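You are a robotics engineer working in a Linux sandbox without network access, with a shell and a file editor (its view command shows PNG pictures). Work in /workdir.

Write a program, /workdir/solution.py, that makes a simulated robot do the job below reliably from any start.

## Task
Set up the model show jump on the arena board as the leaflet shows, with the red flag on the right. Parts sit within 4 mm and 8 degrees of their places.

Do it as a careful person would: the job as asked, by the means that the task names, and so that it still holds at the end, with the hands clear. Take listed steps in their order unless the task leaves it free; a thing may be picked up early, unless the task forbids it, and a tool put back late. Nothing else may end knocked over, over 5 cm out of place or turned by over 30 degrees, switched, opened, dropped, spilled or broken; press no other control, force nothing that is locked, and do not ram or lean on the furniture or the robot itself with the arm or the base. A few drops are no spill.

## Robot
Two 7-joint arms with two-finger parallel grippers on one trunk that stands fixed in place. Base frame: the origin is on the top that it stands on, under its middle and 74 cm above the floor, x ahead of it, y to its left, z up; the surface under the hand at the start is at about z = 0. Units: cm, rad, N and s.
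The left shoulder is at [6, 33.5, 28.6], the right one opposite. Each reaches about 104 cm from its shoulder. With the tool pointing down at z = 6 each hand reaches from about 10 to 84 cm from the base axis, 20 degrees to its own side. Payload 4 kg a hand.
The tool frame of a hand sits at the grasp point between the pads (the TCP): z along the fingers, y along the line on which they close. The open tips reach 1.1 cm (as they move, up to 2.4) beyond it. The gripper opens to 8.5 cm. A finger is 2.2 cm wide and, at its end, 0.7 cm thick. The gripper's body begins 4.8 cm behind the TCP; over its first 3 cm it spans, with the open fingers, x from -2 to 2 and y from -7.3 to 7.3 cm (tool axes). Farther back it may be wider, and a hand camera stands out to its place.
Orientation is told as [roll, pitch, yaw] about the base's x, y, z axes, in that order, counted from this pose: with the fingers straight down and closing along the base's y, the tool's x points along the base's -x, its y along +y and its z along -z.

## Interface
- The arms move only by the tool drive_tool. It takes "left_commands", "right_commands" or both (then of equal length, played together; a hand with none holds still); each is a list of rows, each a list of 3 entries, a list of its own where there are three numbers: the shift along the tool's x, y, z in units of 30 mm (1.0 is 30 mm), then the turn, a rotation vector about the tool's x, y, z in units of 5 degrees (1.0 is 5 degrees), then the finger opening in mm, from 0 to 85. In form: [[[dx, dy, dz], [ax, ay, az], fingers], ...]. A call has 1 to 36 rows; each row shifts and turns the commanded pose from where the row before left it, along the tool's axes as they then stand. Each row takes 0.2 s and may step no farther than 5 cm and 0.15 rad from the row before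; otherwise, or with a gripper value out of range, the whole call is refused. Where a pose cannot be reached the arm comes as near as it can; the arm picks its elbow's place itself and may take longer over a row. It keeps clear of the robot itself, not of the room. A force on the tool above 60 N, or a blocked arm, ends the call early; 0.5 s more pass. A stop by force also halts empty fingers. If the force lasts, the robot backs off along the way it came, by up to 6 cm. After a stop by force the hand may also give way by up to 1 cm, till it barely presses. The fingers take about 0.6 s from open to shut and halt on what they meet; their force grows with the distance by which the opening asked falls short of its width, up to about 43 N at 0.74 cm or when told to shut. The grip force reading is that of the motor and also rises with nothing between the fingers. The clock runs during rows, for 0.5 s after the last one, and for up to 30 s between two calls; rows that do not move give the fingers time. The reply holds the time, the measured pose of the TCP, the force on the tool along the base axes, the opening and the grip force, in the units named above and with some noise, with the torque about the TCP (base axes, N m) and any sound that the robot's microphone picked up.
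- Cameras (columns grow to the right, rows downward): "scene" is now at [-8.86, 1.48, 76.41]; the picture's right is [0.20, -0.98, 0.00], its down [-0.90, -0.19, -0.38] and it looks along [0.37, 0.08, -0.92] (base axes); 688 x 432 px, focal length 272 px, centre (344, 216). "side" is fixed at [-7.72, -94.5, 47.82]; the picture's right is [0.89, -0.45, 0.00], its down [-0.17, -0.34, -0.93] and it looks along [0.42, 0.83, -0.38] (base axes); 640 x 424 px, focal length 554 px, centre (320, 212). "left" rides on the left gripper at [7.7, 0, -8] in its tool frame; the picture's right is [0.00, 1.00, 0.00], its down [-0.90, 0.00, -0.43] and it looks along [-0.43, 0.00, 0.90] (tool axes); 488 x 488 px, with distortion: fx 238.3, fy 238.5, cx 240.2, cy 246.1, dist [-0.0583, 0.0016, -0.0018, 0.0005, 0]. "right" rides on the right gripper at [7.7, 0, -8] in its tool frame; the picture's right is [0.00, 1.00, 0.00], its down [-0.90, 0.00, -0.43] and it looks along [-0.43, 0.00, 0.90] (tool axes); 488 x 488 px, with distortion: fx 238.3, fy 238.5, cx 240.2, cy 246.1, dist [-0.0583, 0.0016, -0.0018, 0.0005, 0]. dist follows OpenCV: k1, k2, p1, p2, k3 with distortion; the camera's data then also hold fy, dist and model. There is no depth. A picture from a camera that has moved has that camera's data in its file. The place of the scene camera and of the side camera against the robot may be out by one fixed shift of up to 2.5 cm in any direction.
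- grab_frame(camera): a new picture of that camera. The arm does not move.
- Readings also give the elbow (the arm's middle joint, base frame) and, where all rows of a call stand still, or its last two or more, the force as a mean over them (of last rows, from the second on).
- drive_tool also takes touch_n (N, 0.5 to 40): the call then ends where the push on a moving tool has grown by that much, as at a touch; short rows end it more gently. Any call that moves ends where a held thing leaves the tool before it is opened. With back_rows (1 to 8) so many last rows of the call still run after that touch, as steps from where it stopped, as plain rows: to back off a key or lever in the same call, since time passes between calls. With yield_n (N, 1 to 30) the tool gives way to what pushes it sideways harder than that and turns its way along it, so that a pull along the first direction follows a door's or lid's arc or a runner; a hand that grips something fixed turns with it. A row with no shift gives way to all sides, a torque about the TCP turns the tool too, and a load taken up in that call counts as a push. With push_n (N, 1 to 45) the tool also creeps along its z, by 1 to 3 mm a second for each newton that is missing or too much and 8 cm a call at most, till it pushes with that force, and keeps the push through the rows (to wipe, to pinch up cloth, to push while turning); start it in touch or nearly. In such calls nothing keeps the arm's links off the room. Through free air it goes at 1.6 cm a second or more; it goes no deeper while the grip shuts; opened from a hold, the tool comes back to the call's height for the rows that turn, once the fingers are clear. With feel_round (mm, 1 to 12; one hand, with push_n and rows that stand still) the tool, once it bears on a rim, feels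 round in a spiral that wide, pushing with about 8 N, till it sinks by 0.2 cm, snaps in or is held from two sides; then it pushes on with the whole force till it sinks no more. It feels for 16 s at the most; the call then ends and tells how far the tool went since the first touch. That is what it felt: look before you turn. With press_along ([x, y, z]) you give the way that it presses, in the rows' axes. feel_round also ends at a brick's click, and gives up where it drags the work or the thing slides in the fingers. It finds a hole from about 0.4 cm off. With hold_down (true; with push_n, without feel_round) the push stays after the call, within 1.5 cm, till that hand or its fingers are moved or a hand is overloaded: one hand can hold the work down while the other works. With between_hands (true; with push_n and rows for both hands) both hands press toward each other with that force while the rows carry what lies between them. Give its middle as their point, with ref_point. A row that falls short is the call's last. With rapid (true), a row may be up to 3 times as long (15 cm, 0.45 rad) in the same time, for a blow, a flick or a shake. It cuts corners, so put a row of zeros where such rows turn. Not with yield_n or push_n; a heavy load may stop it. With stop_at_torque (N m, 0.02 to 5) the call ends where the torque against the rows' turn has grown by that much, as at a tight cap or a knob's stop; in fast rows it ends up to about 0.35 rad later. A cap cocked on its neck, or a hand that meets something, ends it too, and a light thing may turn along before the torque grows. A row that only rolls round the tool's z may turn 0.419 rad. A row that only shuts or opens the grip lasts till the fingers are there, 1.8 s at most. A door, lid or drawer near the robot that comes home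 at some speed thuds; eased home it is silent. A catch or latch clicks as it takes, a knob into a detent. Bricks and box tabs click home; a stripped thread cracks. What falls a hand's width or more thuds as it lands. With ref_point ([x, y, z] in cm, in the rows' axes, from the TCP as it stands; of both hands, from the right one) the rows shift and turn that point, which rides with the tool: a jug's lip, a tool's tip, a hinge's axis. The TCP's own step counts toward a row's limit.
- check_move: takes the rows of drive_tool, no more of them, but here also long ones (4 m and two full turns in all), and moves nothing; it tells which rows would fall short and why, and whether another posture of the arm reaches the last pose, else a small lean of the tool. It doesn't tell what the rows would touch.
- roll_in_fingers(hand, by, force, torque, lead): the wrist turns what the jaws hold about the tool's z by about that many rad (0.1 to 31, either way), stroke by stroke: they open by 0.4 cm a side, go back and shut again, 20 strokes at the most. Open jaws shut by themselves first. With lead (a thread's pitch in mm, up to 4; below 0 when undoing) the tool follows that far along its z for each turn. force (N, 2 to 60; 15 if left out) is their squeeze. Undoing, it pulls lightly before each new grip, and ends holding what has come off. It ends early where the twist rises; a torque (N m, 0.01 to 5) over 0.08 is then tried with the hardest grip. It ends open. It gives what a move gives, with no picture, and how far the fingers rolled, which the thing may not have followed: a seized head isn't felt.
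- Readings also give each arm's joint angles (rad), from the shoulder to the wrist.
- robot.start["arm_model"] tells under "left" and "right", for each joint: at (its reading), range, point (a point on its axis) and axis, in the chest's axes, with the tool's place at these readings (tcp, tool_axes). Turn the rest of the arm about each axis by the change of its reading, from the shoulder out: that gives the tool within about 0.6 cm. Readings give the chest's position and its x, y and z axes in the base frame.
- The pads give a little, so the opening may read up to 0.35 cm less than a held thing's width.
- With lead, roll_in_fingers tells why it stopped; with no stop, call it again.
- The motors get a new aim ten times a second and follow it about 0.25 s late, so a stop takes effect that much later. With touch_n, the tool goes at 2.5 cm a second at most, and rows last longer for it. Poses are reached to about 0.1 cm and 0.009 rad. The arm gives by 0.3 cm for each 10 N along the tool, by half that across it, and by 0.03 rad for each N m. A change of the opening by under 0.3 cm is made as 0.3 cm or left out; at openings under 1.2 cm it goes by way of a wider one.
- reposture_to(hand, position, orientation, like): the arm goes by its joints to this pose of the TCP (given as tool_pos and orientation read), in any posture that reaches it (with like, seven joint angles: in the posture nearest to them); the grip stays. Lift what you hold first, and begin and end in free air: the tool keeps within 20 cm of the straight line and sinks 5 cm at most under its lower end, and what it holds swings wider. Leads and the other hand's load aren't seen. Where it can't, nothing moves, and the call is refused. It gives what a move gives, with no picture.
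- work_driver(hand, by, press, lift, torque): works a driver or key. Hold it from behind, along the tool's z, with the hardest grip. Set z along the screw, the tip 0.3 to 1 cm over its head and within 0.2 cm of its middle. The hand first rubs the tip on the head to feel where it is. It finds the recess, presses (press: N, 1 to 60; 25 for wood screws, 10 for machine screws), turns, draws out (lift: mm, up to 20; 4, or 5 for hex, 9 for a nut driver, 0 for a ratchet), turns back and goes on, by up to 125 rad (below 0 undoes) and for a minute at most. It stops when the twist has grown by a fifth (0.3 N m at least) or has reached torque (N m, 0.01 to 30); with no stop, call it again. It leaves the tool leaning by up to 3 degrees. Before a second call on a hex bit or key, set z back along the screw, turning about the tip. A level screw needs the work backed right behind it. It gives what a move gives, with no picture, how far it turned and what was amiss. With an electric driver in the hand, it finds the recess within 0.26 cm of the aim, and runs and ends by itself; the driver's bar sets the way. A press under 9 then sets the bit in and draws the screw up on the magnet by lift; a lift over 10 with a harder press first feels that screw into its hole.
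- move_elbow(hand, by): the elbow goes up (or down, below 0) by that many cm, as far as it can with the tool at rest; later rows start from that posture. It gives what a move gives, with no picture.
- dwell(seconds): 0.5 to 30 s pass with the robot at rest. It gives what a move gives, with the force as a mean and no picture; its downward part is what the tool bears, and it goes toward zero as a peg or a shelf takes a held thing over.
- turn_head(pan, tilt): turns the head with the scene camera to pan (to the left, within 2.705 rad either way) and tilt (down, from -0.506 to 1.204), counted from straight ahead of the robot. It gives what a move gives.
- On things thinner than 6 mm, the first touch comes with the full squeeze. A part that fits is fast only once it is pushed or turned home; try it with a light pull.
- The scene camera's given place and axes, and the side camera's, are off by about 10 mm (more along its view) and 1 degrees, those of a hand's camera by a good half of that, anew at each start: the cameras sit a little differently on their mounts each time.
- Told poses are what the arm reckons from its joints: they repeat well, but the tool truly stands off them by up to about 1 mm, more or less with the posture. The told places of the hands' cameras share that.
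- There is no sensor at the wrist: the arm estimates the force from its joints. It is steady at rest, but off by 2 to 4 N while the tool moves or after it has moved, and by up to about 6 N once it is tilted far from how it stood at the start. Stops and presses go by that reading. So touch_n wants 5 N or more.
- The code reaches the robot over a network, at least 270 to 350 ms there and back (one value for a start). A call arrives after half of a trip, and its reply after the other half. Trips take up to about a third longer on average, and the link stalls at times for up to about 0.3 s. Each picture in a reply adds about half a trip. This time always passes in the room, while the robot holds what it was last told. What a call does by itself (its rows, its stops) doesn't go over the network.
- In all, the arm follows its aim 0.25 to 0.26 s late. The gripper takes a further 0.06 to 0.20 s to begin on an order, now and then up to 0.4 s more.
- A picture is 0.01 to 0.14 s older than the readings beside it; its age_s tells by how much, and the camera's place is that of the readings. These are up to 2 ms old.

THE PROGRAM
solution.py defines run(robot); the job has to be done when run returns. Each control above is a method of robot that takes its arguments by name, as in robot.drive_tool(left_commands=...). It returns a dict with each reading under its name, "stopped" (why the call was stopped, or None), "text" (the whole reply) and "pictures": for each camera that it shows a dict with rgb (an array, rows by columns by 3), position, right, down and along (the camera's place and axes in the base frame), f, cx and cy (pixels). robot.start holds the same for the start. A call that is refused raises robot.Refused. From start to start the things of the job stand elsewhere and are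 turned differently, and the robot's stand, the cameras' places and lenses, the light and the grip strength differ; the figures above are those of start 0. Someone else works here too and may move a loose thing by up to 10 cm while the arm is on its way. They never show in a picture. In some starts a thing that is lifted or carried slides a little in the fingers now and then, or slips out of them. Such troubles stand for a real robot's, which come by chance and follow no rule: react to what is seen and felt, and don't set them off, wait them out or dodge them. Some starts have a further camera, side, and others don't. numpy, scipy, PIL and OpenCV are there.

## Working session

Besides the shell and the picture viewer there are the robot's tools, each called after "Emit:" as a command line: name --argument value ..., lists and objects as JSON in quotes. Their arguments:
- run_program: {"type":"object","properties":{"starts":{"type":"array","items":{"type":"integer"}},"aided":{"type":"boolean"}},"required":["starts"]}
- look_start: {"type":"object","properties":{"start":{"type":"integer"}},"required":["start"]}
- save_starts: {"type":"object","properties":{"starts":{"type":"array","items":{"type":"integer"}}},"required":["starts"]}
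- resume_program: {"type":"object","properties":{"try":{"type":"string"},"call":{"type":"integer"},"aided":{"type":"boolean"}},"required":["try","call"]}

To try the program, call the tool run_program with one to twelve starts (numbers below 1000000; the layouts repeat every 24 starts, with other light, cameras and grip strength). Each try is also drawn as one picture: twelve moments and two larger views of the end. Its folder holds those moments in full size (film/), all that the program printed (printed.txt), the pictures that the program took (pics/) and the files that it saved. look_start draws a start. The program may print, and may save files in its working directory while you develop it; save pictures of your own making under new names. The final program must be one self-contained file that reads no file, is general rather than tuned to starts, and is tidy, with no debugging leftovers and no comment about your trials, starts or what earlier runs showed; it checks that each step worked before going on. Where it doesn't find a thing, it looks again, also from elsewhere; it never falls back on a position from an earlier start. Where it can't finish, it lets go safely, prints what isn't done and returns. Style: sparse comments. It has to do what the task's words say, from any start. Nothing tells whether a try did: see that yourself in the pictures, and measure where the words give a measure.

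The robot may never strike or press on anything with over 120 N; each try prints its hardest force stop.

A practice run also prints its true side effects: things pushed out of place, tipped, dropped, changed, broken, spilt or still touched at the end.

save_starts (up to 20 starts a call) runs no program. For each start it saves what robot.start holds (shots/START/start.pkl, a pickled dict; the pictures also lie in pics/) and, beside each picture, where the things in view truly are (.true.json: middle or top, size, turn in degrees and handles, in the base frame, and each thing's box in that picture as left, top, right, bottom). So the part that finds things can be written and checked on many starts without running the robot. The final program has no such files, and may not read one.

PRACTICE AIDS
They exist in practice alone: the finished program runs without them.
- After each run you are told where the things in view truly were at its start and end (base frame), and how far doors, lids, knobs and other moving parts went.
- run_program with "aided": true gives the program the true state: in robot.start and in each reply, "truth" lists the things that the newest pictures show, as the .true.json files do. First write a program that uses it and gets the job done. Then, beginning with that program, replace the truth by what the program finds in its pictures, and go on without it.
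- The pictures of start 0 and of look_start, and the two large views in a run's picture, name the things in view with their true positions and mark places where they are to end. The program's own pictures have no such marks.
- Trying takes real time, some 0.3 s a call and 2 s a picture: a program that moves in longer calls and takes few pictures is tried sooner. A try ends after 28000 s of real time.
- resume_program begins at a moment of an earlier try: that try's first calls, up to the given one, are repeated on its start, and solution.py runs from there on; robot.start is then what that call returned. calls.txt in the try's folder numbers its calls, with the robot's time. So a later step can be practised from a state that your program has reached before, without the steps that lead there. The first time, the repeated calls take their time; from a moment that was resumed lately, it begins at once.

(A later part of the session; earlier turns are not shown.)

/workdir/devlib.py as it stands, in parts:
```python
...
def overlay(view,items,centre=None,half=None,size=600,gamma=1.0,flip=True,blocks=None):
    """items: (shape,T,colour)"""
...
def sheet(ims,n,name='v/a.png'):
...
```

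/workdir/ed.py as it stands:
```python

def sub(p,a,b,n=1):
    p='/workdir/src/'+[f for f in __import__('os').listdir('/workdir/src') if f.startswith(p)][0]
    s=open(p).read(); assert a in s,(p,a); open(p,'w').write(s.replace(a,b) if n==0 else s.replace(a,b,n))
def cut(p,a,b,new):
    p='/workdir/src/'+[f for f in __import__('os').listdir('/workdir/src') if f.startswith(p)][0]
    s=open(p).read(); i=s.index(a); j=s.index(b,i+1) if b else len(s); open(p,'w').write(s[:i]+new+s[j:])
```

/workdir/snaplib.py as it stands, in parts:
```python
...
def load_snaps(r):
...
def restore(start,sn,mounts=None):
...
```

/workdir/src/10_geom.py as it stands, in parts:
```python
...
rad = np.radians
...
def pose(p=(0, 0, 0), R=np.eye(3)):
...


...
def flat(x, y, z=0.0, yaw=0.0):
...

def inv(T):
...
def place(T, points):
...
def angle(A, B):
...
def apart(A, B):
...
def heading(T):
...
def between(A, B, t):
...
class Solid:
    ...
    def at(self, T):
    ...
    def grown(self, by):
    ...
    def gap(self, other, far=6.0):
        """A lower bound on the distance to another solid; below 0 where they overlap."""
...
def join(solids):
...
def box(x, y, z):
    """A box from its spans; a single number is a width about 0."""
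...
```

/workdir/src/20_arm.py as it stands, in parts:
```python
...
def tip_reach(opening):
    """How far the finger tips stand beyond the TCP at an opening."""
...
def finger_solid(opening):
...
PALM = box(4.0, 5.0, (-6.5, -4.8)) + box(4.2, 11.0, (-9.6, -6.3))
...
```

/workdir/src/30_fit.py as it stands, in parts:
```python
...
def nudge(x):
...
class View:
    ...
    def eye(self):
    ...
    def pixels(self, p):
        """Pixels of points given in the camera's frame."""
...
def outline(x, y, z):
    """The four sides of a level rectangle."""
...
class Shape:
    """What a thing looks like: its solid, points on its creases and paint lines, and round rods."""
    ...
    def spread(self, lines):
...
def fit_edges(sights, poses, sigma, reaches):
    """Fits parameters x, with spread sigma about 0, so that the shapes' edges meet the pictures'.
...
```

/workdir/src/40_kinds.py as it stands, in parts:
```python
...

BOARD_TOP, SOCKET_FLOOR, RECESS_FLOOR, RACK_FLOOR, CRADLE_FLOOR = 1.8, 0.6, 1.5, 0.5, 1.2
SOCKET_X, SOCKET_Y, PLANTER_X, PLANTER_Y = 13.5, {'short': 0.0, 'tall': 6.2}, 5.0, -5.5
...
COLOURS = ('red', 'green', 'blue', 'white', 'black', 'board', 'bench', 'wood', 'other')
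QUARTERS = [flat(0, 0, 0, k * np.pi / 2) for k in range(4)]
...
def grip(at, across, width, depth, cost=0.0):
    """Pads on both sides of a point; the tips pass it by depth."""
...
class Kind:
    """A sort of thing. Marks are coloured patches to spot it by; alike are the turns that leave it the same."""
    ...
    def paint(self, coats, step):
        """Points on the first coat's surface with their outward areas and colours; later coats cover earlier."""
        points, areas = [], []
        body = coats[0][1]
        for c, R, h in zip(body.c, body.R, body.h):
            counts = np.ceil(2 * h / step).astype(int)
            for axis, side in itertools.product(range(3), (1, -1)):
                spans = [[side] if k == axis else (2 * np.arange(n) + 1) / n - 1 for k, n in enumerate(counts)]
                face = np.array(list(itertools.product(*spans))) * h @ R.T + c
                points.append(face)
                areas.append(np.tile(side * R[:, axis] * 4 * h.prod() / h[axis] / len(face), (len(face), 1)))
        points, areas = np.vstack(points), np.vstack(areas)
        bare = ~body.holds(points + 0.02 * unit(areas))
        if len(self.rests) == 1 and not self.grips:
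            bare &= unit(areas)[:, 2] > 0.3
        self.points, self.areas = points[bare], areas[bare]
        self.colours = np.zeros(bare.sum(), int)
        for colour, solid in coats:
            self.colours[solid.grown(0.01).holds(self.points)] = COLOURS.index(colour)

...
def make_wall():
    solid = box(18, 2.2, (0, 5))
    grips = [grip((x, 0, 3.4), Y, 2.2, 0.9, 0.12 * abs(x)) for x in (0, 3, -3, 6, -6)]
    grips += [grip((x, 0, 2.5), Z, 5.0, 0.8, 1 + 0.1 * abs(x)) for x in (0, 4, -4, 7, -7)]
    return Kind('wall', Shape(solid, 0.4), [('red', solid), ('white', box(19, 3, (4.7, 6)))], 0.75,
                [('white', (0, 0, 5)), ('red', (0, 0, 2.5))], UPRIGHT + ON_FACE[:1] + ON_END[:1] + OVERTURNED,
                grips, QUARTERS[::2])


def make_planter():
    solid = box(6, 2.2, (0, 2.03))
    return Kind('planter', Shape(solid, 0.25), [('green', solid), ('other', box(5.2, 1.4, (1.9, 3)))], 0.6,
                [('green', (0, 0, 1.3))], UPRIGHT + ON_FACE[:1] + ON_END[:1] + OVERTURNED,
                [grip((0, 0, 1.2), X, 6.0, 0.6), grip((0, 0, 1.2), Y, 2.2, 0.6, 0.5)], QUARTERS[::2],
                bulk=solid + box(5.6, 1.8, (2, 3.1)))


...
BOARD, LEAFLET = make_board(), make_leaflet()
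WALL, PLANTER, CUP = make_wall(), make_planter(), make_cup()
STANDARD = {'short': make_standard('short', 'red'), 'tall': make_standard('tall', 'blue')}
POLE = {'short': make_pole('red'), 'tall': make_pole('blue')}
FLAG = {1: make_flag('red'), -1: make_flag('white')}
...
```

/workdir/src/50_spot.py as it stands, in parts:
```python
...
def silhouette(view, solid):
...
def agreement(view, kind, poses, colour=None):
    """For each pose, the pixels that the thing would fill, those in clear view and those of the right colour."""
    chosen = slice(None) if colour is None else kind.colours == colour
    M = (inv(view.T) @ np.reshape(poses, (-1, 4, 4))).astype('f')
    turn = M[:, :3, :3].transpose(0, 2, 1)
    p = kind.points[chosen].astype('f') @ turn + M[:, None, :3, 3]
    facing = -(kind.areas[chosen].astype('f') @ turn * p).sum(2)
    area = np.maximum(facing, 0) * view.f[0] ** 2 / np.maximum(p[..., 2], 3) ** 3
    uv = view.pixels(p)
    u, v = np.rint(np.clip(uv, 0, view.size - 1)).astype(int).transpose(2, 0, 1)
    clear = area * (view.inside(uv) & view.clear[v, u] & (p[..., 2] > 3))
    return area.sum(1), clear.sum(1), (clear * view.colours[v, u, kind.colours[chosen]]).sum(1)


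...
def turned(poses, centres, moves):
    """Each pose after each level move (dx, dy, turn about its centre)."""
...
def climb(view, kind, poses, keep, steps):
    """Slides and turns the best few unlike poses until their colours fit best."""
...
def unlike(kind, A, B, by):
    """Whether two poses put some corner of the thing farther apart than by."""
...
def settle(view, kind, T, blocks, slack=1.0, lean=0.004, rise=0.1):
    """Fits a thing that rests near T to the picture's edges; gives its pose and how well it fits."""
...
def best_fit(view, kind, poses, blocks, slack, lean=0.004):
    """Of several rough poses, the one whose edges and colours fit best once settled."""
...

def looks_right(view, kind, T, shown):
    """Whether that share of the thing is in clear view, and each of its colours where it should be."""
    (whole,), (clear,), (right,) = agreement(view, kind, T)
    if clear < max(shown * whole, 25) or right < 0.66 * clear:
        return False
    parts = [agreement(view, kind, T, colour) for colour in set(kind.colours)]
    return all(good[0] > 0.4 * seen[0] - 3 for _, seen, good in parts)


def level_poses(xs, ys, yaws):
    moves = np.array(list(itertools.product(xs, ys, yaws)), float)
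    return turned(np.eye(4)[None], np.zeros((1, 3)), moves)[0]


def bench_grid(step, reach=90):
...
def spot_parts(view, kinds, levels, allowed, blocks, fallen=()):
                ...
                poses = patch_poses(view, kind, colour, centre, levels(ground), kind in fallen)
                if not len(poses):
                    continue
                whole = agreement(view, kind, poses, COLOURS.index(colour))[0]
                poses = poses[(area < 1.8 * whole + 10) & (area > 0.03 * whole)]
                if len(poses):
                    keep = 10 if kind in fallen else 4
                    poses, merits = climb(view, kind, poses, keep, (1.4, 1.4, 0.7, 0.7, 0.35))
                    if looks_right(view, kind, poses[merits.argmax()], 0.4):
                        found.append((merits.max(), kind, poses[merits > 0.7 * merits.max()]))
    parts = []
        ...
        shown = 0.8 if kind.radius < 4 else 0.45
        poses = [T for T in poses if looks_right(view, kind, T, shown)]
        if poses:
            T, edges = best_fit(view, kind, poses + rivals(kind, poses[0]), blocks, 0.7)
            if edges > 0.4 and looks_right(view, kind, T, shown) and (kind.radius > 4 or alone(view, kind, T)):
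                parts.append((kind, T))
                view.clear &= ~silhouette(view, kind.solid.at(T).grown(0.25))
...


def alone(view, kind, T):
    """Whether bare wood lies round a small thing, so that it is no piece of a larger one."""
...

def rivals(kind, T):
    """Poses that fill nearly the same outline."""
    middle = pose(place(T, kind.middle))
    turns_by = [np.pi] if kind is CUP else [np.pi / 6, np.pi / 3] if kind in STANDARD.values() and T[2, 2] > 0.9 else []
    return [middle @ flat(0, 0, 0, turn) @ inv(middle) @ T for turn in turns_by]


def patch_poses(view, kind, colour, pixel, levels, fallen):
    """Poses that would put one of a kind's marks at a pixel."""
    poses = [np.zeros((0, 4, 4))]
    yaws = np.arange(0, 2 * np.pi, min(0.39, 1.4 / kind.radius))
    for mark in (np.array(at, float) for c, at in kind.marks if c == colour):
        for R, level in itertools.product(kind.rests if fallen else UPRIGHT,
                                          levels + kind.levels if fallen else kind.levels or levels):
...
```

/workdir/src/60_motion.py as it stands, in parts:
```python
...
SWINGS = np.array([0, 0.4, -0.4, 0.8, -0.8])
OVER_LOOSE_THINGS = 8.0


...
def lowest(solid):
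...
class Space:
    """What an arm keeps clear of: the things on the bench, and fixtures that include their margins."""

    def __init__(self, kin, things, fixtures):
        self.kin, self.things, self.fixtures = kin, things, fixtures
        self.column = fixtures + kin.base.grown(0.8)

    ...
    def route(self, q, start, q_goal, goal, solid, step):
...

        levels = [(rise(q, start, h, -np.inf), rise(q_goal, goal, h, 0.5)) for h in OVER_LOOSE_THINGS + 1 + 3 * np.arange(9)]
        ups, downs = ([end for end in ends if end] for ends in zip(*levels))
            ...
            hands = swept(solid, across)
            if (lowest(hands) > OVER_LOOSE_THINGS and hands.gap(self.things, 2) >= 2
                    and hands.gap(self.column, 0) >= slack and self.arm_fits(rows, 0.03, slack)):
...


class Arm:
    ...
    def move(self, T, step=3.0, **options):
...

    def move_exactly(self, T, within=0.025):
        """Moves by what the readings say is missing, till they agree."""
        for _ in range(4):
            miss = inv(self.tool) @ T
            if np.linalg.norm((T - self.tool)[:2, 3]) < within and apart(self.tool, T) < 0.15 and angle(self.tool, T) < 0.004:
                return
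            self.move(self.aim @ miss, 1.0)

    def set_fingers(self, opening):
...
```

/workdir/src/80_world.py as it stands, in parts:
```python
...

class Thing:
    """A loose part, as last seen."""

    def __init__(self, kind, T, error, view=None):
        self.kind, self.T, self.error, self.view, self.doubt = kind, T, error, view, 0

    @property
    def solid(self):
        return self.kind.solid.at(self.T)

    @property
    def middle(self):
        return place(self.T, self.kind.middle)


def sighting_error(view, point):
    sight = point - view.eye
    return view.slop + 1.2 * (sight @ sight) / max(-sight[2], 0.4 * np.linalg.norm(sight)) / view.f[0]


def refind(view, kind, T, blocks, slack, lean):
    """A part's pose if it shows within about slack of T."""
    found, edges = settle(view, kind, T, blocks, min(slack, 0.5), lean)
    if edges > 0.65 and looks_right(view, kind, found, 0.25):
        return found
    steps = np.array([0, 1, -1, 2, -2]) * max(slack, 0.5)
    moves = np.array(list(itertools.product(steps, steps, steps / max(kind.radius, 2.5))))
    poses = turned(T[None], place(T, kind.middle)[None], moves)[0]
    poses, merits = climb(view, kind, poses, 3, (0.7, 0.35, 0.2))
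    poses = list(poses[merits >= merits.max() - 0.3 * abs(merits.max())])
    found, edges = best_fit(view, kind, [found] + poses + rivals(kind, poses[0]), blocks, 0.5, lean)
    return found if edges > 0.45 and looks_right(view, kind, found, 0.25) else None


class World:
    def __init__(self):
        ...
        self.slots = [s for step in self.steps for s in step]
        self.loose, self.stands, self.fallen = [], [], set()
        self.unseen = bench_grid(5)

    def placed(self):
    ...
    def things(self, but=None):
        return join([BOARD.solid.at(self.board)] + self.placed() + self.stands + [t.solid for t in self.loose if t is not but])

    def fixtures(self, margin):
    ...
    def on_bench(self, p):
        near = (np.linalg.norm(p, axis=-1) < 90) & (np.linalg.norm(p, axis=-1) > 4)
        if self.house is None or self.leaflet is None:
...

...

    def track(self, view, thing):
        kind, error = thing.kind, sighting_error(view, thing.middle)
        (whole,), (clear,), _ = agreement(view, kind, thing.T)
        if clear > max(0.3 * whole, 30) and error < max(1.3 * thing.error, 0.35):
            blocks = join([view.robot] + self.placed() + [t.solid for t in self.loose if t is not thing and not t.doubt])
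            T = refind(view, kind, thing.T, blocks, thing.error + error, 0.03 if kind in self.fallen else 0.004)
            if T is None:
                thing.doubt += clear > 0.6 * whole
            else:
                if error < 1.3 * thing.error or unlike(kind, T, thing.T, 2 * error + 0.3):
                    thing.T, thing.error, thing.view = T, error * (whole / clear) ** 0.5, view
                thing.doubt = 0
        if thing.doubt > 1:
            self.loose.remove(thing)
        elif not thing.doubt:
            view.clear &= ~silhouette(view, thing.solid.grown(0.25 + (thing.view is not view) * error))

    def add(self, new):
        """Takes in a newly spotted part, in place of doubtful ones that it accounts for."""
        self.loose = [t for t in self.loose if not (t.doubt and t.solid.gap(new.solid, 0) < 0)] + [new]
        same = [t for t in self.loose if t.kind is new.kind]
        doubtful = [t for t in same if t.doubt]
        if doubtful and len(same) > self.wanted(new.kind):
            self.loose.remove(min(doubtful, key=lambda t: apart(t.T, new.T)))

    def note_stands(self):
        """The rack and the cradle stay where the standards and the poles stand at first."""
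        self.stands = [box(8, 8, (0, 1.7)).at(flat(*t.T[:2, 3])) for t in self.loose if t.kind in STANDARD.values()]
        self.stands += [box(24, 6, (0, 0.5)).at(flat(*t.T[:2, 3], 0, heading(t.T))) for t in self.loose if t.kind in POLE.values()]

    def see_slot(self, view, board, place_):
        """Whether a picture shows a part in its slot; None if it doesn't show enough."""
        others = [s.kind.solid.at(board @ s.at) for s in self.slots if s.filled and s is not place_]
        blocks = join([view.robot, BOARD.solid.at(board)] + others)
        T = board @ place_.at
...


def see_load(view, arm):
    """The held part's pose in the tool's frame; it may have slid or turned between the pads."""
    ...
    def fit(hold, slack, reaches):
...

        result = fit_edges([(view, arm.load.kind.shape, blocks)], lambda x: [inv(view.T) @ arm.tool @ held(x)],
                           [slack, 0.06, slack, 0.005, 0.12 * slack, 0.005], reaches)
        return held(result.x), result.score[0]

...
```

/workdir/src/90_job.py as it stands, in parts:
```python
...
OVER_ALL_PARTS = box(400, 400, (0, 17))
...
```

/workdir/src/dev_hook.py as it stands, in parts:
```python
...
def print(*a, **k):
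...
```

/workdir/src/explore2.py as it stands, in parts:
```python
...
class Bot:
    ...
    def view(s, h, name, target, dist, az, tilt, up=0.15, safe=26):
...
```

View /workdir/v/a.png

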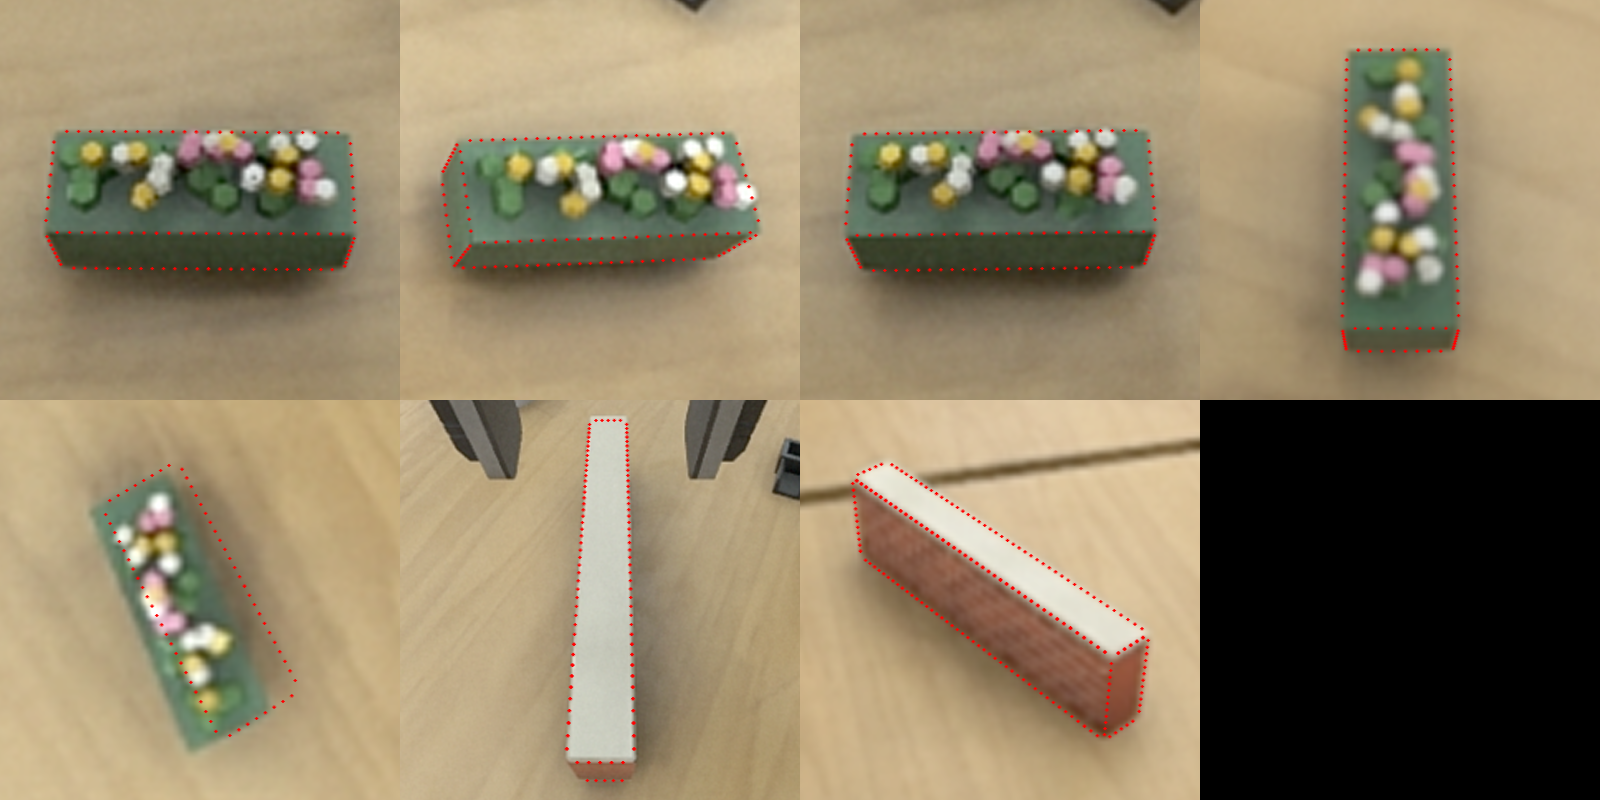

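```bash
cd /workdir && awk -F/ '$1>=124 && $1<=142' runs/010_start16/log.txt | cut -c1-900; cat t2.py fake.py fk.sh
```

```text
124/307s     drive r move_exactly>move 1 [25.45 -3.    4.8 ] y179.6 t0.5 err [ 0.03 -0.04 -0.01] 0.34 w 6.01 F [0.4, -0.2, 0.3] q [ 1.   0.6 -0.1  2.1  0.1  0.4  2.1]  
125/308s     drive r move_exactly>move 1 [25.42 -2.91  4.69] y-179.8 t0.5 err [ 0.01  0.02 -0.05] 0.30 w 6.01 F [-0.4, -0.7, 1.1] q [ 1.   0.6 -0.1  2.1  0.1  0.4  2.1]  
126/309s     drive r move_exactly>move 1 [25.44 -2.98  4.7 ] y179.6 t0.4 err [ 0.01  0.01 -0.08] 0.11 w 6.01 F [1.1, -0.3, 1.9] q [ 1.   0.6 -0.1  2.1  0.1  0.4  2.1]  
127/310s     drive r move_exactly>move 1 [25.42 -2.99  4.79] y179.7 t0.4 err [-0.01 -0.01 -0.02] 0.39 w 6.01 F [0.3, -0.2, 1.2] q [ 1.   0.6 -0.1  2.1  0.1  0.4  2.1]  
128/313s     drive r fit_in>lower 11 [25.47 -2.98  4.38] y179.7 t0.4 err [0.04 0.   0.89] 0.08 w 6.01 F [-0.1, -0.8, 0.0] q [ 1.   0.6 -0.1  2.1  0.1  0.4  2.1] TOUCH 
128/313s lower short 0.35 (0.0s)
129/314s     drive r fit_in>move 2 [25.47 -2.99  5.33] y179.7 t0.4 err [ 0.   -0.01 -0.  ] 0.08 w 6.01 F [0.2, -0.3, -0.2] q [ 1.   0.6 -0.1  2.1  0.1  0.5  2.1]  
130/315s     drive r fit_in>move 1 [25.37 -2.95  7.4 ] y179.7 t0.4 err [-0.07  0.02  0.07] 0.12 w 6.01 F [1.8, -0.1, 0.2] q [ 0.9  0.5 -0.1  2.1  0.1  0.5  2.1]  
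131/316s     drive r fit_in>move 3 [25.42 -3.    4.96] y179.7 t0.4 err [-0.02 -0.03 -0.07] 0.12 w 6.01 F [-0.7, -0.5, 0.4] q [ 0.9  0.6 -0.1  2.1  0.1  0.4  2. ]  
132/316s PIC 26 right <module>>fit_in>sight_slot
132/316s see_load ('score 0.79', 'moved', array([-0.  ,  0.  , -0.02]), array([-0. ,  0.2,  0.1])) (0.0s)
132/316s see_board [30.95  2.01  0.02] y-90.4 t0.1 (0.0s)
132/316s sight_slot [25.44 -2.95  4.  ] y179.8 t0.4 (0.1s)
133/318s     drive r move_exactly>move 1 [25.42 -2.89  4.78] y179.7 t0.4 err [-0.03  0.04  0.  ] 0.19 w 6.01 F [-0.1, -0.1, 0.2] q [ 1.   0.6 -0.1  2.1  0.1  0.4  2. ]  
134/319s     drive r move_exactly>move 1 [25.41 -3.    4.67] y179.7 t0.4 err [-0.06 -0.01 -0.03] 0.30 w 6.01 F [-0.5, -0.7, -0.4] q [ 0.9  0.6 -0.1  2.1  0.1  0.4  2. ]  
135/320s     drive r move_exactly>move 1 [25.41 -2.99  4.67] y-179.8 t0.3 err [-0.08 -0.05 -0.06] 0.10 w 6.01 F [-0.4, 0.0, 0.5] q [ 0.9  0.6 -0.1  2.1  0.1  0.4  2.1]  
136/321s     drive r move_exactly>move 1 [25.5  -2.87  4.77] y179.7 t0.3 err [-0.02  0.04  0.  ] 0.14 w 6.01 F [-0.8, -1.4, 0.7] q [ 0.9  0.6 -0.1  2.1  0.1  0.4  2. ]  
137/323s     drive r fit_in>lower 11 [25.53 -2.87  4.48] y179.7 t0.3 err [0.01 0.04 1.03] 0.14 w 6.01 F [-1.1, -1.2, 1.1] q [ 0.9  0.6 -0.1  2.1  0.1  0.4  2. ] TOUCH 
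137/323s lower short 0.48 (0.0s)
138/329s     drive r <module>>fit_in 2 [25.39 -3.16  3.92] y179.8 t0.3 err [-0.14 -0.29 -0.56] 0.49 w 6.01 F [-0.5, 1.4, 0.6] q [ 0.9  0.6 -0.1  2.2  0.1  0.4  2. ] TOUCH clock: 329.2 | left_tool_pos: [1.39, 58.64, 50.01] | left_orientation: [0.0, 0.0, -1.4] | left_contact_force: [0.3, -0.1, -0.9] | left_mean force: [0.31, -0.08, -0.85] | left_torque: [-0.08, -0.06, -0.1] | left_grip_width: 8.53 | left_grasp_force: 0.0 | left_joint angles: [-0.401, -0.253, 0.955, 1.34, 0.222, 1.943, -0.319] | left_elbow: [-3.49, 29.79, 69.4] | right_tool_pos: [25.39, -3.16, 3.92] | right_orientation: [0.004, -0.003, -0.003] | right_contact_force: [-0.5, 1.4, 0.6] | right_mean force: [-0.63, -0.95, 8.17] | right_torque: [-0.14, 0.13, 0.1] | right_grip_width: 6.01 | right_grasp_force: 31.5 | right_joint angles: [0.934, 0.585, -0.079, 2.154, 0.112, 0.403, 2.035] | right_elbow: [20.19, -14.69, 63.7] | right 
139/330s     drive r let_go>move 1 [25.4  -3.16  3.92] y179.7 t0.3 err [ 0.01  0.   -0.05] 0.48 w 6.01 F [-0.6, 1.1, 0.8] q [ 0.9  0.6 -0.1  2.2  0.1  0.4  2. ]  
140/332s     drive r let_go>set_fingers 3 [25.4  -3.16  3.91] y179.7 t0.3 err [ 0.01  0.   -0.06] 0.48 w 6.88 F [-0.3, 0.7, 0.6] q [ 0.9  0.6 -0.1  2.2  0.1  0.4  2. ]  
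141/334s     drive r fit_in>let_go 7 [25.46 -3.19 12.48] y179.7 t0.3 err [ 0.07 -0.03  0.01] 0.48 w 6.88 F [-0.3, -1.7, 1.1] q [ 0.9  0.4 -0.1  2.1  0.1  0.7  2.1]  
142/334s PIC 27 right _run_code><module>>fit_in
142/334s see_board [30.92  1.94  0.01] y-90.2 t0.1 (0.1s)
142/334s see_slot ('the right planter', True) (0.0s)
142/334s choose ('planter', '[ 16.95 -12.96   0.15] y19.8 t0.1', 'left', 'w', 2.2, '[ 16.95 -12.96   3.84] y19.8 t0.0', 'the left planter', 'cost 2.7') (0.5s)
from fake import *
from collections import Counter
ims=[]
for n in map(int,sys.argv[1:]):
    f,job=test(n); w=job.world; ims.append(job_view(job,k=6,c=(25,0),size=600))
    slots=next(filter(None,([s for s in st if not s.filled] for st in w.steps)),None)
    if not slots: continue
    print([s.name for s in slots],[a.tool[:3,3] for a in job.arms],[a.load for a in job.arms])
    for t in w.loose:
        if t.kind is not slots[0].kind: continue
        print(t.T[:3,3],np.degrees(heading(t.T)).round())
        for arm in job.arms:
            sp=job.space(arm,t,parked=True); C=Counter(); ok=[]
            for g in grasps(t.kind,t.T):
                if stretch(arm.kin,g.tool)>9: C['reach']+=1; continue
                poses = [backed_off(g.tool, by) for by in (0, 1.5, 3.5, 6, BACK_OFF)]
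                own=t.kind.solid.at(g.hold); H=swept(hand_solid(g.width+0.8),poses)
                if (finger_solid(g.width + 0.3) + HAND_BODY).gap(own, 0.1) < 0.1: C['own']+=1
                elif swept(own, lift_poses(g.tool)).gap(sp.column, 0) < -0.6: C['loadcol']+=1
                elif H.gap(sp.column,0)<0: C['col']+=1
                elif hand_gap(sp,poses,g.width+0.8,g.width)<=0.15: C['things']+=1
                elif taking(sp,t.kind,g) is None: C['posture']+=1
                else: ok.append((round(np.degrees(np.arccos(-g.tool[2,2]))),g.width))
            print('  ',arm.name,dict(C),sorted(set(ok)))
sheet(ims,3)
"""Kinematic stand-in: tests planning and routes with the true layout."""
from truthlib import *
import truthlib, devlib
SM=pickle.load(open('/workdir/startmounts.pkl','rb'))
class Fake:
    class Refused(Exception): pass
    def __init__(s,n):
        s.start,s.tr=load_start(n); s.kin=kin_of(s.start); s.st={k:v for k,v in s.start.items() if k!='pictures'}
        s.T={h:tool_of(s.st,h) for h in HANDS}; s.clock=0; s.nrep=0; s.job=None; s.minroom=9
    def put(s,h,T,q):
        s.T[h]=T; s.st[h+'_tool_pos']=T[:3,3].tolist(); s.st[h+'_orientation']=Rotation.from_matrix(T[:3,:3]@DOWN).as_euler('xyz').tolist(); s.st[h+'_joint angles']=q.tolist()
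    def drive_tool(s,**kw):
        h='left' if 'left_commands' in kw else 'right'; rows=kw[h+'_commands']; assert 1<=len(rows)<=36
        T=s.T[h]; P=[]
        for d,a,g in rows:
            assert np.linalg.norm(d)*3<=5.0 and np.linalg.norm(a)*rad(5)<=0.15,(d,a)
            T=T@pose(np.array(d)*3,spin(np.array(a)*rad(5))); P.append(T)
        q=s.kin[h].follow(np.array(s.st[h+'_joint angles']),P); r=s.kin[h].room(q).min(); s.minroom=min(s.minroom,r)
        s.put(h,T,q[-1]); s.clock+=0.2*len(rows)+0.9
        s.st[h+'_grip_width']=max(g/10,s.width.get(h,0)); s.st['stopped']=None
        return s.st
    width={}
    def reposture_to(s,hand,position,orientation,like):
        s.clock+=1+np.abs(np.array(like)-s.st[hand+'_joint angles']).max()/0.33; s.nrep+=1
        s.put(hand,pose(position,Rotation.from_euler('xyz',orientation).as_matrix()@DOWN),np.array(like)); return s.st
def layout(f,n):
    things={}
    for c in f.tr:
        for t in f.tr[c]:
            if 'centre' in t and kind_of(t['name']): things[(t['name'],tuple(np.round(t['centre'],0)))]=t
    return [(kind_of(t['name']),true_pose(t)) for t in things.values()]
def make(n):
    f=Fake(n); f.width={}; job=Job(f); w=job.world
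    for k,T in layout(f,n):
        if k is BOARD: w.board=T
        else:
            if k not in POLE.values() and k not in STANDARD.values(): T[2,3]=0
            w.loose.append(Thing(k,T,0.1))
    v=View(f.start['pictures']['scene'],SM[n,'scene']); v.robot=robot_solids(f.start,f.kin,'scene').grown(0.6)
    w.see_room(v); job.overview=v; w.note_stands()
    job.margin=1.2
    for a in job.arms: job.choose_rest(a)
    return f,job
def carry(f,job,plan,log):
    arm,tool=plan.arm,plan.grasp.tool; w=job.world
    job.use(arm); arm.opening=max(plan.opening,5)
    arm.travel(backed_off(tool),job.space(arm),[tool]+lift_poses(tool))
    f.width[arm.name]=plan.grasp.width; job.take(plan)
    g=plan.goal; t=g.T@plan.turn@inv(arm.hold)
    arm.travel(shifted(t,(g.entry+3)*Z),job.space(arm),[t]); arm.move(t)
    kind=arm.load.kind; arm.width=plan.grasp.width
    job.let_go(arm); f.width[arm.name]=0
    if g.kind: g.filled=True
    else: w.loose.append(Thing(kind,g.T@plan.turn,0.1))
def test(n,verbose=False):
    f,job=make(n); w=job.world; log=[]; t00=time.time()
    job.busy=job.arms[0]
    for a in job.arms: job.park(a)
    log.append('rest %s'%[a.rest.T[:2,3].round() for a in job.arms][1])
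    for it in range(40):
        slots=next(filter(None,([s for s in st if not s.filled] for st in w.steps)),None)
        if slots is None: break
        t0=time.time()
        try:
            plan=job.choose([t for t in w.loose if t.kind is slots[0].kind],slots)
            tilt=np.degrees(np.arccos(-plan.grasp.tool[2,2]))
            tag='%s%s:%s%.0f'%(plan.thing.kind.name.split()[-1][:4],'' if plan.goal.kind else '>STAGE',plan.arm.name[0],tilt)+('(c%.1f)'%plan.cost if plan.cost>3 else '')
            log.append(tag); r0=f.nrep
            carry(f,job,plan,log)
            if f.nrep>r0: log[-1]+='*'
            if time.time()-t0>6: log[-1]+='[%.0fs]'%(time.time()-t0)
        except Trouble as e:
            log.append('TROUBLE %s'%e); break
    print(n,'done' if slots is None else 'FAIL','sim %.0f cpu %.0f room %.2f'%(f.clock,time.time()-t00,f.minroom),' '.join(log),flush=True)
    return f,job
if __name__=='__main__':
    for n in (map(int,sys.argv[1:]) if sys.argv[1:] else range(24)): test(n)
export OMP_NUM_THREADS=1 OPENBLAS_NUM_THREADS=1; (timeout 570 python fake.py 0 1 2 3 4 5 6 7 8 9 10 11 > v/f1.txt 2>&1 &  timeout 570 python fake.py 12 13 14 15 16 17 18 19 20 21 22 23 > v/f2.txt 2>&1; wait); cat v/f1.txt v/f2.txt
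```

```bash
cd /workdir && export OMP_NUM_THREADS=1 && cat > t9.py <<'E'
from snaplib import *
start,S=load_snaps(10)
first=S[10]
ims=[]
def pads(v,arm):
    out=[];items=[]
    tip=tip_reach(arm.width)
    for s in (1,-1):
        sh=Shape(box(2.2,(s*arm.width/2,s*(arm.width/2+0.7)),(tip-3.0,tip)),0.15)
        b=arm.load.kind.solid.at(arm.tool@arm.hold) if arm.load else None
        f=fit_edges([(v,sh,b)],lambda x:[inv(v.T)@arm.tool@pose(x)],[0.1,0.2,0.1],[5,4,3,2,2,1.5])
        out.append(f.x); items.append((sh,arm.tool@pose(f.x),(0,0,255)))
    return np.array(out),items
for i,sn in enumerate(S[:62]):
    if sn['cam']=='scene': continue
    job,arm,v=restore(start,sn,first)
    o,items=pads(v,arm); txt=''
    if arm.load:
        pd = pose((tip_reach(arm.width) - 1.0) * Z); blocks = (finger_solid(arm.width) + PALM).grown(0.12).at(arm.tool)
        h=see_load(v,arm)[0]
        r=fit_edges([(v, arm.load.kind.shape, blocks)], lambda x: [inv(v.T) @ arm.tool @ pd @ nudge(x) @ inv(pd) @ h],[.1,.3,.1,.005,.02,.005],[3,2,2,1.5,1.5])
        hh=pd@nudge(r.x)@inv(pd)@h
        g=[g for g in arm.load.kind.grips if abs(g.width-arm.width)<0.2 and abs((hh[:3,:3]@g.across)[1])>.9][0]
        txt='%s y %.3f +-%.3f'%(arm.load.kind.name,place(hh,g.at)[1],r.spread[1])
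    print(i,sn['cam'],arm.width,'centre %.3f half %.3f'%(o[:,1].mean(),(o[0,1]-o[1,1])/2),o[:,0].round(2),o[:,2].round(2),txt)
    if i in (1,5,17,18,24,29,33,50): ims.append(overlay(v,items,size=400,gamma=.6))
sheet(ims,4)
E
python t9.py
```

```text
1 left 8.53 centre 0.042 half 0.029 [-0.02  0.02] [ 0.05 -0.01] 
2 left 8.53 centre 0.040 half -0.006 [0.01 0.03] [0.01 0.02] 
3 left 8.53 centre 0.030 half 0.019 [-0.06  0.06] [-0.06  0.  ] 
4 left 8.53 centre 0.030 half 0.001 [-0.09  0.05] [-0.07 -0.03] 
5 right 8.53 centre 0.096 half 0.075 [-0.06  0.05] [-0.05  0.07] 
6 right 8.53 centre 0.066 half 0.031 [-0.02 -0.08] [-0.08 -0.01] 
7 right 8.53 centre 0.052 half 0.023 [-0.04  0.11] [-0.11  0.06] 
8 right 8.53 centre 0.015 half 0.053 [-0.05 -0.09] [-0.03  0.  ] 
10 right 8.53 centre 0.049 half 0.053 [-0.02 -0.07] [-0.05  0.04] 
11 right 8.53 centre 0.045 half 0.024 [-0.12 -0.08] [-0.07  0.03] 
12 left 8.53 centre 0.059 half 0.036 [-0.02  0.07] [-0.02  0.03] 
13 left 8.53 centre -0.023 half 0.011 [0.04 0.04] [0.03 0.03] 
14 left 8.53 centre 0.057 half 0.035 [0.01 0.1 ] [0.11 0.06] 
15 left 8.53 centre 0.052 half 0.034 [-0.09 -0.1 ] [-0.04 -0.08] 
16 left 8.53 centre 0.028 half 0.022 [ 0.01 -0.11] [ 0.1  -0.03] 
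17 right 5.0 centre 0.086 half 0.082 [-0.08  0.04] [-0.02  0.05] 
18 right 2.2 centre -0.009 half 0.040 [ 0.02 -0.01] [ 0.01 -0.01] wall y 0.113 +-0.011
19 right 2.2 centre 0.011 half 0.040 [ 0.06 -0.01] [ 0.04 -0.01] wall y 0.136 +-0.010
20 right 2.99 centre 0.075 half 0.101 [-0.07  0.01] [-0.04  0.01] 
21 right 7.56 centre 0.073 half -0.007 [-0.01  0.12] [0.03 0.13] 
22 right 7.52 centre 0.022 half 0.057 [-0.09 -0.07] [0.02 0.03] 
23 right 7.52 centre 0.051 half 0.030 [-0.08 -0.1 ] [0.   0.01] 
24 right 6.01 centre 0.017 half 0.019 [0.05 0.  ] [0.09 0.01] planter y 0.168 +-0.022
25 right 6.01 centre -0.037 half 0.037 [ 0.02 -0.02] [ 0.08 -0.02] planter y 0.059 +-0.038
26 right 6.01 centre 0.011 half 0.037 [ 0.02 -0.03] [ 0.06 -0.04] planter y 0.140 +-0.020
27 right 6.88 centre 0.108 half 0.035 [-0.04 -0.03] [-0.03  0.05] 
28 left 5.04 centre 0.076 half 0.007 [-0.06 -0.09] [-0.04 -0.02] 
29 left 2.2 centre -0.024 half -0.004 [-0.01 -0.01] [-0.   -0.01] planter y 0.056 +-0.014
30 left 2.2 centre 0.000 half -0.010 [-0.   -0.01] [ 0. -0.] planter y 0.089 +-0.014
31 left 2.99 centre 0.044 half 0.004 [-0.03 -0.12] [-0.   -0.02] 
32 left 5.0 centre 0.054 half 0.025 [-0.1   0.06] [-0.06  0.02] 
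33 left 1.4 centre 0.021 half 0.016 [-0.05 -0.  ] [-0.01  0.  ] short standard y 0.079 +-0.023
34 left 1.4 centre 0.014 half 0.012 [-0.04 -0.  ] [0. 0.] short standard y 0.075 +-0.024
35 left 2.2 centre 0.088 half 0.008 [-0.03 -0.07] [-0.02 -0.03] 
36 left 5.0 centre 0.065 half 0.073 [-0.07  0.01] [-0.04  0.  ] 
37 left 1.4 centre 0.013 half 0.014 [-0.06  0.  ] [-0.02  0.  ] short standard y 0.071 +-0.021
38 left 1.4 centre 0.004 half 0.012 [-0.07  0.01] [-0.02  0.01] short standard y 0.062 +-0.021
39 left 2.2 centre 0.037 half 0.067 [-0.06  0.  ] [-0.01  0.  ] 
40 left 5.0 centre 0.088 half 0.020 [-0.12 -0.07] [-0.07 -0.  ] 
41 left 8.5 centre 0.016 half -0.004 [0.03 0.07] [ 0.05 -0.  ] 
42 left 8.5 centre 0.007 half 0.012 [0.05 0.03] [ 0.07 -0.02] 
43 left 5.0 centre 0.057 half 0.077 [-0.08  0.03] [-0.04  0.03] 
44 left 1.4 centre 0.028 half 0.013 [-0.06 -0.01] [-0.01 -0.  ] tall standard y 0.103 +-0.017
45 left 1.4 centre 0.019 half -0.073 [-0.06 -0.04] [-0.02 -0.01] tall standard y 0.007 +-0.018
46 left 2.2 centre 0.040 half 0.075 [-0.03  0.01] [-0.01  0.01] 
47 left 8.5 centre 0.028 half -0.011 [0.05 0.06] [ 0.09 -0.01] 
48 left 8.5 centre 0.065 half 0.013 [-0.06 -0.08] [0.02 0.  ] 
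49 left 8.5 centre 0.014 half -0.017 [0.02 0.09] [0.05 0.03] 
50 right 8.5 centre 0.055 half 0.041 [-0.12  0.08] [-0.12  0.05] 
51 left 8.5 centre 0.051 half 0.018 [-0.1 -0.1] [-0.03 -0.04] 
52 left 8.5 centre 0.072 half 0.026 [-0.1   0.07] [-0.02  0.01] 
53 right 8.5 centre -0.007 half 0.040 [-0.02 -0.08] [0.01 0.07] 
54 right 8.5 centre 0.037 half 0.043 [-0.08 -0.13] [-0.05 -0.03] 
55 right 8.5 centre 0.082 half 0.052 [-0.06 -0.1 ] [-0.06 -0.03] 
56 left 8.5 centre 0.018 half 0.022 [-0.09 -0.09] [-0.03 -0.03] 
57 right 8.5 centre 0.058 half 0.017 [-0.12 -0.08] [-0.09  0.01] 
58 right 8.5 centre 0.128 half 0.089 [-0.05  0.07] [0.01 0.1 ] 
59 right 8.5 centre 0.070 half 0.046 [-0.07 -0.07] [-0.09  0.03] 
60 right 8.5 centre 0.031 half 0.048 [-0.06 -0.1 ] [-0.02 -0.01] 
61 right 8.5 centre 0.079 half 0.045 [-0.08 -0.08] [-0.08  0.05] 
```

```bash
cd /workdir && export OMP_NUM_THREADS=1 && cp -r src src_010 && python - <<'E'
from ed import *
sub('40',"1.8, 0.6, 1.5, 0.5, 1.2","1.8, 0.6, 1.3, 0.5, 1.2")
sub('40',"""    return Kind('wall', Shape(solid, 0.4), [('red', solid), ('white', box(19, 3, (4.7, 6)))], 0.75,
""","""    shape = Shape(solid, 0.4, lines=outline(18, 2.2, 4.8))
    return Kind('wall', shape, [('red', solid), ('white', box(19, 3, (4.7, 6)))], 0.75,
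""")
sub('40',"solid = box(6, 2.2, (0, 2.03))","solid = box(6.04, 2.22, (0, 2.1))")
sub('40',"[grip((0, 0, 1.2), X, 6.0, 0.6), grip((0, 0, 1.2), Y, 2.2, 0.6, 0.5)]","[grip((0, 0, 1.3), X, 6.0, 0.5), grip((0, 0, 1.3), Y, 2.2, 0.5, 0.3)]")
sub('40',"""        self.points, self.areas = points[bare], areas[bare]
""","""        self.points, self.areas = points[bare].astype('f'), areas[bare].astype('f')
""")
cut('50',"    p = kind.points[chosen].astype('f')","    uv = view.pixels(p)\n    u, v = np.rint","""    p = kind.points[chosen] @ turn + M[:, None, :3, 3]
    facing = -(kind.areas[chosen] @ turn * p).sum(2)
    grazing = 0.15 * np.linalg.norm(kind.areas[chosen], axis=1) * p[..., 2]
    area = facing * (facing > grazing) * view.f[0] ** 2 / np.maximum(p[..., 2], 3) ** 3
""")
cut('50',"def looks_right(","def level_poses",'''def looks_right(view, kind, T, shown, edges=0.0):
    """Whether that share of the thing is in clear view with its colours in place; well-fitting edges excuse shade."""
    (whole,), (clear,), (right,) = agreement(view, kind, T)
    if clear < max(shown * whole, 25) or right < (0.45 if edges > 0.7 else 0.66) * clear:
        return False
    parts = [agreement(view, kind, T, colour) for colour in set(kind.colours)]
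    return all(good[0] > 0.4 * seen[0] - 3 - 0.01 * clear for _, seen, good in parts)


''')
cut('50',"def rivals(","def patch_poses",'''def rivals(kind, T):
    """Poses that fill nearly the same outline."""
    if kind in POLE.values():
        return [T @ pose(x * X) for x in (-7, 7)]
    if kind in FLAG.values():
        return [T @ S for S in QUARTERS[1:] if T[2, 2] > 0.9]
    if kind in STANDARD.values():
        return [T @ flat(0, 0, 0, turn) for turn in rad([30, 60]) if T[2, 2] > 0.9]
    middle = pose(place(T, kind.middle))
    return [middle @ QUARTERS[2] @ inv(middle) @ T] * (kind is CUP)


''')
sub('50',"""            if edges > 0.4 and looks_right(view, kind, T, shown) and (kind.radius > 4 or alone(view, kind, T)):
""","""            distinct = kind.radius > 4 or alone(view, kind, T) or (edges > 0.72 and agreement(view, kind, T)[1][0] > 300)
            if edges > 0.4 and distinct and looks_right(view, kind, T, shown, edges):
""")
sub('50',"if looks_right(view, kind, poses[merits.argmax()], 0.4):","if looks_right(view, kind, poses[merits.argmax()], 0.4, 1.0):")
sub('50',"poses = [T for T in poses if looks_right(view, kind, T, shown)]","poses = [T for T in poses if looks_right(view, kind, T, shown, 1.0)]")

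cut('80',"class Thing:","def sighting_error",'''class Thing:
    """A loose part, as last seen. A doubtful one wasn't recognised there lately, but still counts as an obstacle."""

    def __init__(self, kind, T, error, view=None):
        self.kind, self.T, self.error, self.view, self.doubt = kind, T, error, view, False

    @property
    def solid(self):
        return self.kind.solid.at(self.T)

    @property
    def middle(self):
        return place(self.T, self.kind.middle)

    def stand(self):
        """The piece of the rack or of the poles' cradle that it rests in."""
        ground = flat(*self.T[:2, 3], 0, heading(self.T))
        if self.kind in STANDARD.values() and self.T[2, 2] > 0.95 and abs(self.T[2, 3] - RACK_FLOOR) < 0.3:
            return [box(6.6, 6.6, (0, 1.7)).at(ground)]
        if self.kind in POLE.values() and abs(self.T[2, 3] - 0.6 - CRADLE_FLOOR) < 0.3:
            return [join([box(17, 6.6, (0, 0.5))] + [box((x, x + 1.6), 5.2, (0, 2.2)) for x in (-8.5, 6.9)]).at(ground)]
        return []


''')
cut('80',"def refind(","class World",'''def refind(view, kind, T, blocks, slack, lean):
    """A part's pose if it shows within about slack of T."""
    found, edges = settle(view, kind, T, blocks, min(slack, 0.5), lean)
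    poses = [found]
    if edges < 0.65 or not looks_right(view, kind, found, 0.25):
        steps = np.array([0, 1, -1, 2, -2]) * max(slack, 0.5)
        moves = np.array(list(itertools.product(steps, steps, steps / max(kind.radius, 2.5))))
        tried, merits = climb(view, kind, turned(T[None], place(T, kind.middle)[None], moves)[0], 3, (0.7, 0.35, 0.2))
        poses = list(tried[merits >= merits.max() - 0.3 * abs(merits.max())]) + poses
    found, edges = best_fit(view, kind, poses + rivals(kind, poses[0]), blocks, 0.4, lean)
    return found if edges > 0.45 and looks_right(view, kind, found, 0.25, edges) else None


''')
sub('80',"self.loose, self.stands, self.fallen = [], [], set()","self.loose, self.stands, self.fallen, self.lost = [], [], set(), {}")
sub('80',"""        return join([BOARD.solid.at(self.board)] + self.placed() + self.stands + [t.solid for t in self.loose if t is not but])
""","""        stands = self.stands + [stand for t in self.loose for stand in t.stand()]
        return join([BOARD.solid.at(self.board)] + self.placed() + stands + [t.solid for t in self.loose if t is not but])
""")
sub('80',"near = (np.linalg.norm(p, axis=-1) < 90) & (np.linalg.norm(p, axis=-1) > 4)","near = (np.linalg.norm(p, axis=-1) < 90) & (np.linalg.norm(p, axis=-1) > 4) & (p[..., 0] > -30)")
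cut('80',"    def track(","    def see_slot",'''    def track(self, view, thing):
        kind, error = thing.kind, sighting_error(view, thing.middle)
        (whole,), (clear,), _ = agreement(view, kind, thing.T)
        if clear > max(0.3 * whole, 30) and error < max(1.3 * thing.error, 0.35):
            blocks = join([view.robot] + self.placed() + [t.solid for t in self.loose if t is not thing and not t.doubt])
            T = refind(view, kind, thing.T, blocks, thing.error + error, 0.03 if kind in self.fallen else 0.004)
            if T is not None:
                if error < 1.3 * thing.error or unlike(kind, T, thing.T, 2 * error + 0.3):
                    thing.T, thing.error, thing.view = T, error * (whole / clear) ** 0.5, view
                thing.doubt = False
            elif clear > 0.6 * whole:
                self.mistrust(thing)
                place_ = silhouette(view, thing.solid) & view.clear
                if place_.any() and view.colours[place_, COLOURS.index('wood')].mean() > 0.85:
                    self.loose.remove(thing)
        if not thing.doubt:
            view.clear &= ~silhouette(view, thing.solid.grown(0.25 + (thing.view is not view) * error))

    def mistrust(self, thing):
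        if not thing.doubt:
            thing.doubt = True
            self.lose(thing.kind, thing.middle)

    def lose(self, kind, point):
        """The bench round a point has to be looked at again."""
        self.lost[kind] = point * [1, 1, 0]
        grid = bench_grid(5)
        self.unseen = np.unique(np.vstack([self.unseen, grid[np.linalg.norm(grid - self.lost[kind], axis=1) < 16]]), axis=0)

    def add(self, new):
        """Takes in a newly spotted part, in place of doubtful ones that it accounts for."""
        self.loose = [t for t in self.loose if not (t.doubt and t.kind is new.kind and t.solid.gap(new.solid, 0) < 0)] + [new]

''')
sub('80',"[slack, 0.06, slack, 0.005, 0.12 * slack, 0.005]","[slack, 0.12, slack, 0.005, 0.12 * slack, 0.005]")

sub('60',"OVER_LOOSE_THINGS = 8.0\n","OVER_LOW_PARTS, OVER_ALL_PARTS = 8.0, 19.0\n")
sub('60','''    """What an arm keeps clear of: the things on the bench, and fixtures that include their margins."""

    def __init__(self, kin, things, fixtures):
        self.kin, self.things, self.fixtures = kin, things, fixtures
''','''    """What an arm keeps clear of: the things on the bench, fixtures with their margins, and on its way a floor."""

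    def __init__(self, kin, things, fixtures, floor):
        self.kin, self.things, self.fixtures, self.floor = kin, things, fixtures, floor
''')
sub('60',"for h in OVER_LOOSE_THINGS + 1 + 3 * np.arange(9)]","for h in np.arange(self.floor + 1, 36, 3)]")
sub('60',"lowest(hands) > OVER_LOOSE_THINGS and","lowest(hands) > self.floor and")
sub('60',"""    def move_exactly(self, T, within=0.025):
        \"\"\"Moves by what the readings say is missing, till they agree.\"\"\"
        for _ in range(4):
            miss = inv(self.tool) @ T
            if np.linalg.norm((T - self.tool)[:2, 3]) < within and apart(self.tool, T) < 0.15 and angle(self.tool, T) < 0.004:
                return
            self.move(self.aim @ miss, 1.0)
""","""    def move_exactly(self, T, seat):
        \"\"\"Moves by what the readings say is missing, till the seat's points (tool frame) stand within 0.4 mm.\"\"\"
        for attempt in range(7):
            off = place(self.tool, seat) - place(T, seat)
            if np.abs(off[:, :2]).max() < 0.04 + 0.01 * attempt and np.abs(off[:, 2]).max() < 0.25:
                return
            self.move(self.aim @ between(np.eye(4), inv(self.tool) @ T, 0.7 if attempt else 1.0), 1.0)
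""")
E
python reg.py track 10; cp v/a.png v/b.png; python reg.py spot 10
```

```text
10 4 cup WRONG share 0.73 px 212 err 0.50
10 9 cup WRONG share 1.00 px 139 err 1.30
10 10 white flag WRONG share 1.00 px 303 err 0.20
10 21 cup WRONG share 0.84 px 775 err 0.45
10 22 cup WRONG share 1.00 px 1218 err 0.19
10 23 white flag LOST share 1.00 px 1234 err 0.16
10 35 white flag WRONG share 0.61 px 1166 err 0.27
10 43 cup LOST share 1.00 px 693 err 0.25
10 43 red flag WRONG share 0.31 px 612 err 0.49
10 49 white flag WRONG share 0.93 px 938 err 0.25
10 59 cup WRONG share 0.97 px 439 err 0.53
10 68 cup LOST share 1.00 px 315 err 0.31
10 70 white flag LOST share 1.00 px 369 err 0.21
13 of 183 0.7s a picture
10 0 FALSE short standard [ 19.196 -39.209   0.498]
10 4 red flag WRONG share 1.00 px 319 err 0.45
10 6 short standard WRONG share 0.62 px 1285 err 0.34
10 22 cup missed share 0.87 px 761 err 0.45
10 23 white flag WRONG share 1.00 px 1234 err 0.16
10 32 short standard missed share 1.00 px 1842 err 0.15
10 32 tall standard missed share 1.00 px 1438 err 0.14
10 36 tall standard missed share 1.00 px 1473 err 0.14
10 39 cup missed share 0.90 px 803 err 0.19
10 39 white flag WRONG share 1.00 px 645 err 0.18
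10 43 cup missed share 1.00 px 693 err 0.25
10 43 white flag missed share 1.00 px 682 err 0.25
10 46 FALSE white flag [42.56  -2.974  0.003]
10 49 cup missed share 1.00 px 1200 err 0.23
10 49 white flag missed share 0.93 px 938 err 0.25
10 63 cup WRONG share 0.96 px 505 err 0.26
10 68 cup missed share 1.00 px 315 err 0.31
10 68 cup WRONG share 1.00 px 172 err 0.58
10 68 FALSE tall standard [42.722 -3.031  0.509]
10 69 white flag missed share 1.00 px 359 err 0.21
10 70 cup missed share 1.00 px 509 err 0.20
10 70 white flag missed share 1.00 px 369 err 0.21
10 73 white flag WRONG share 1.00 px 510 err 0.18
20 of 181 1.6s a picture
```

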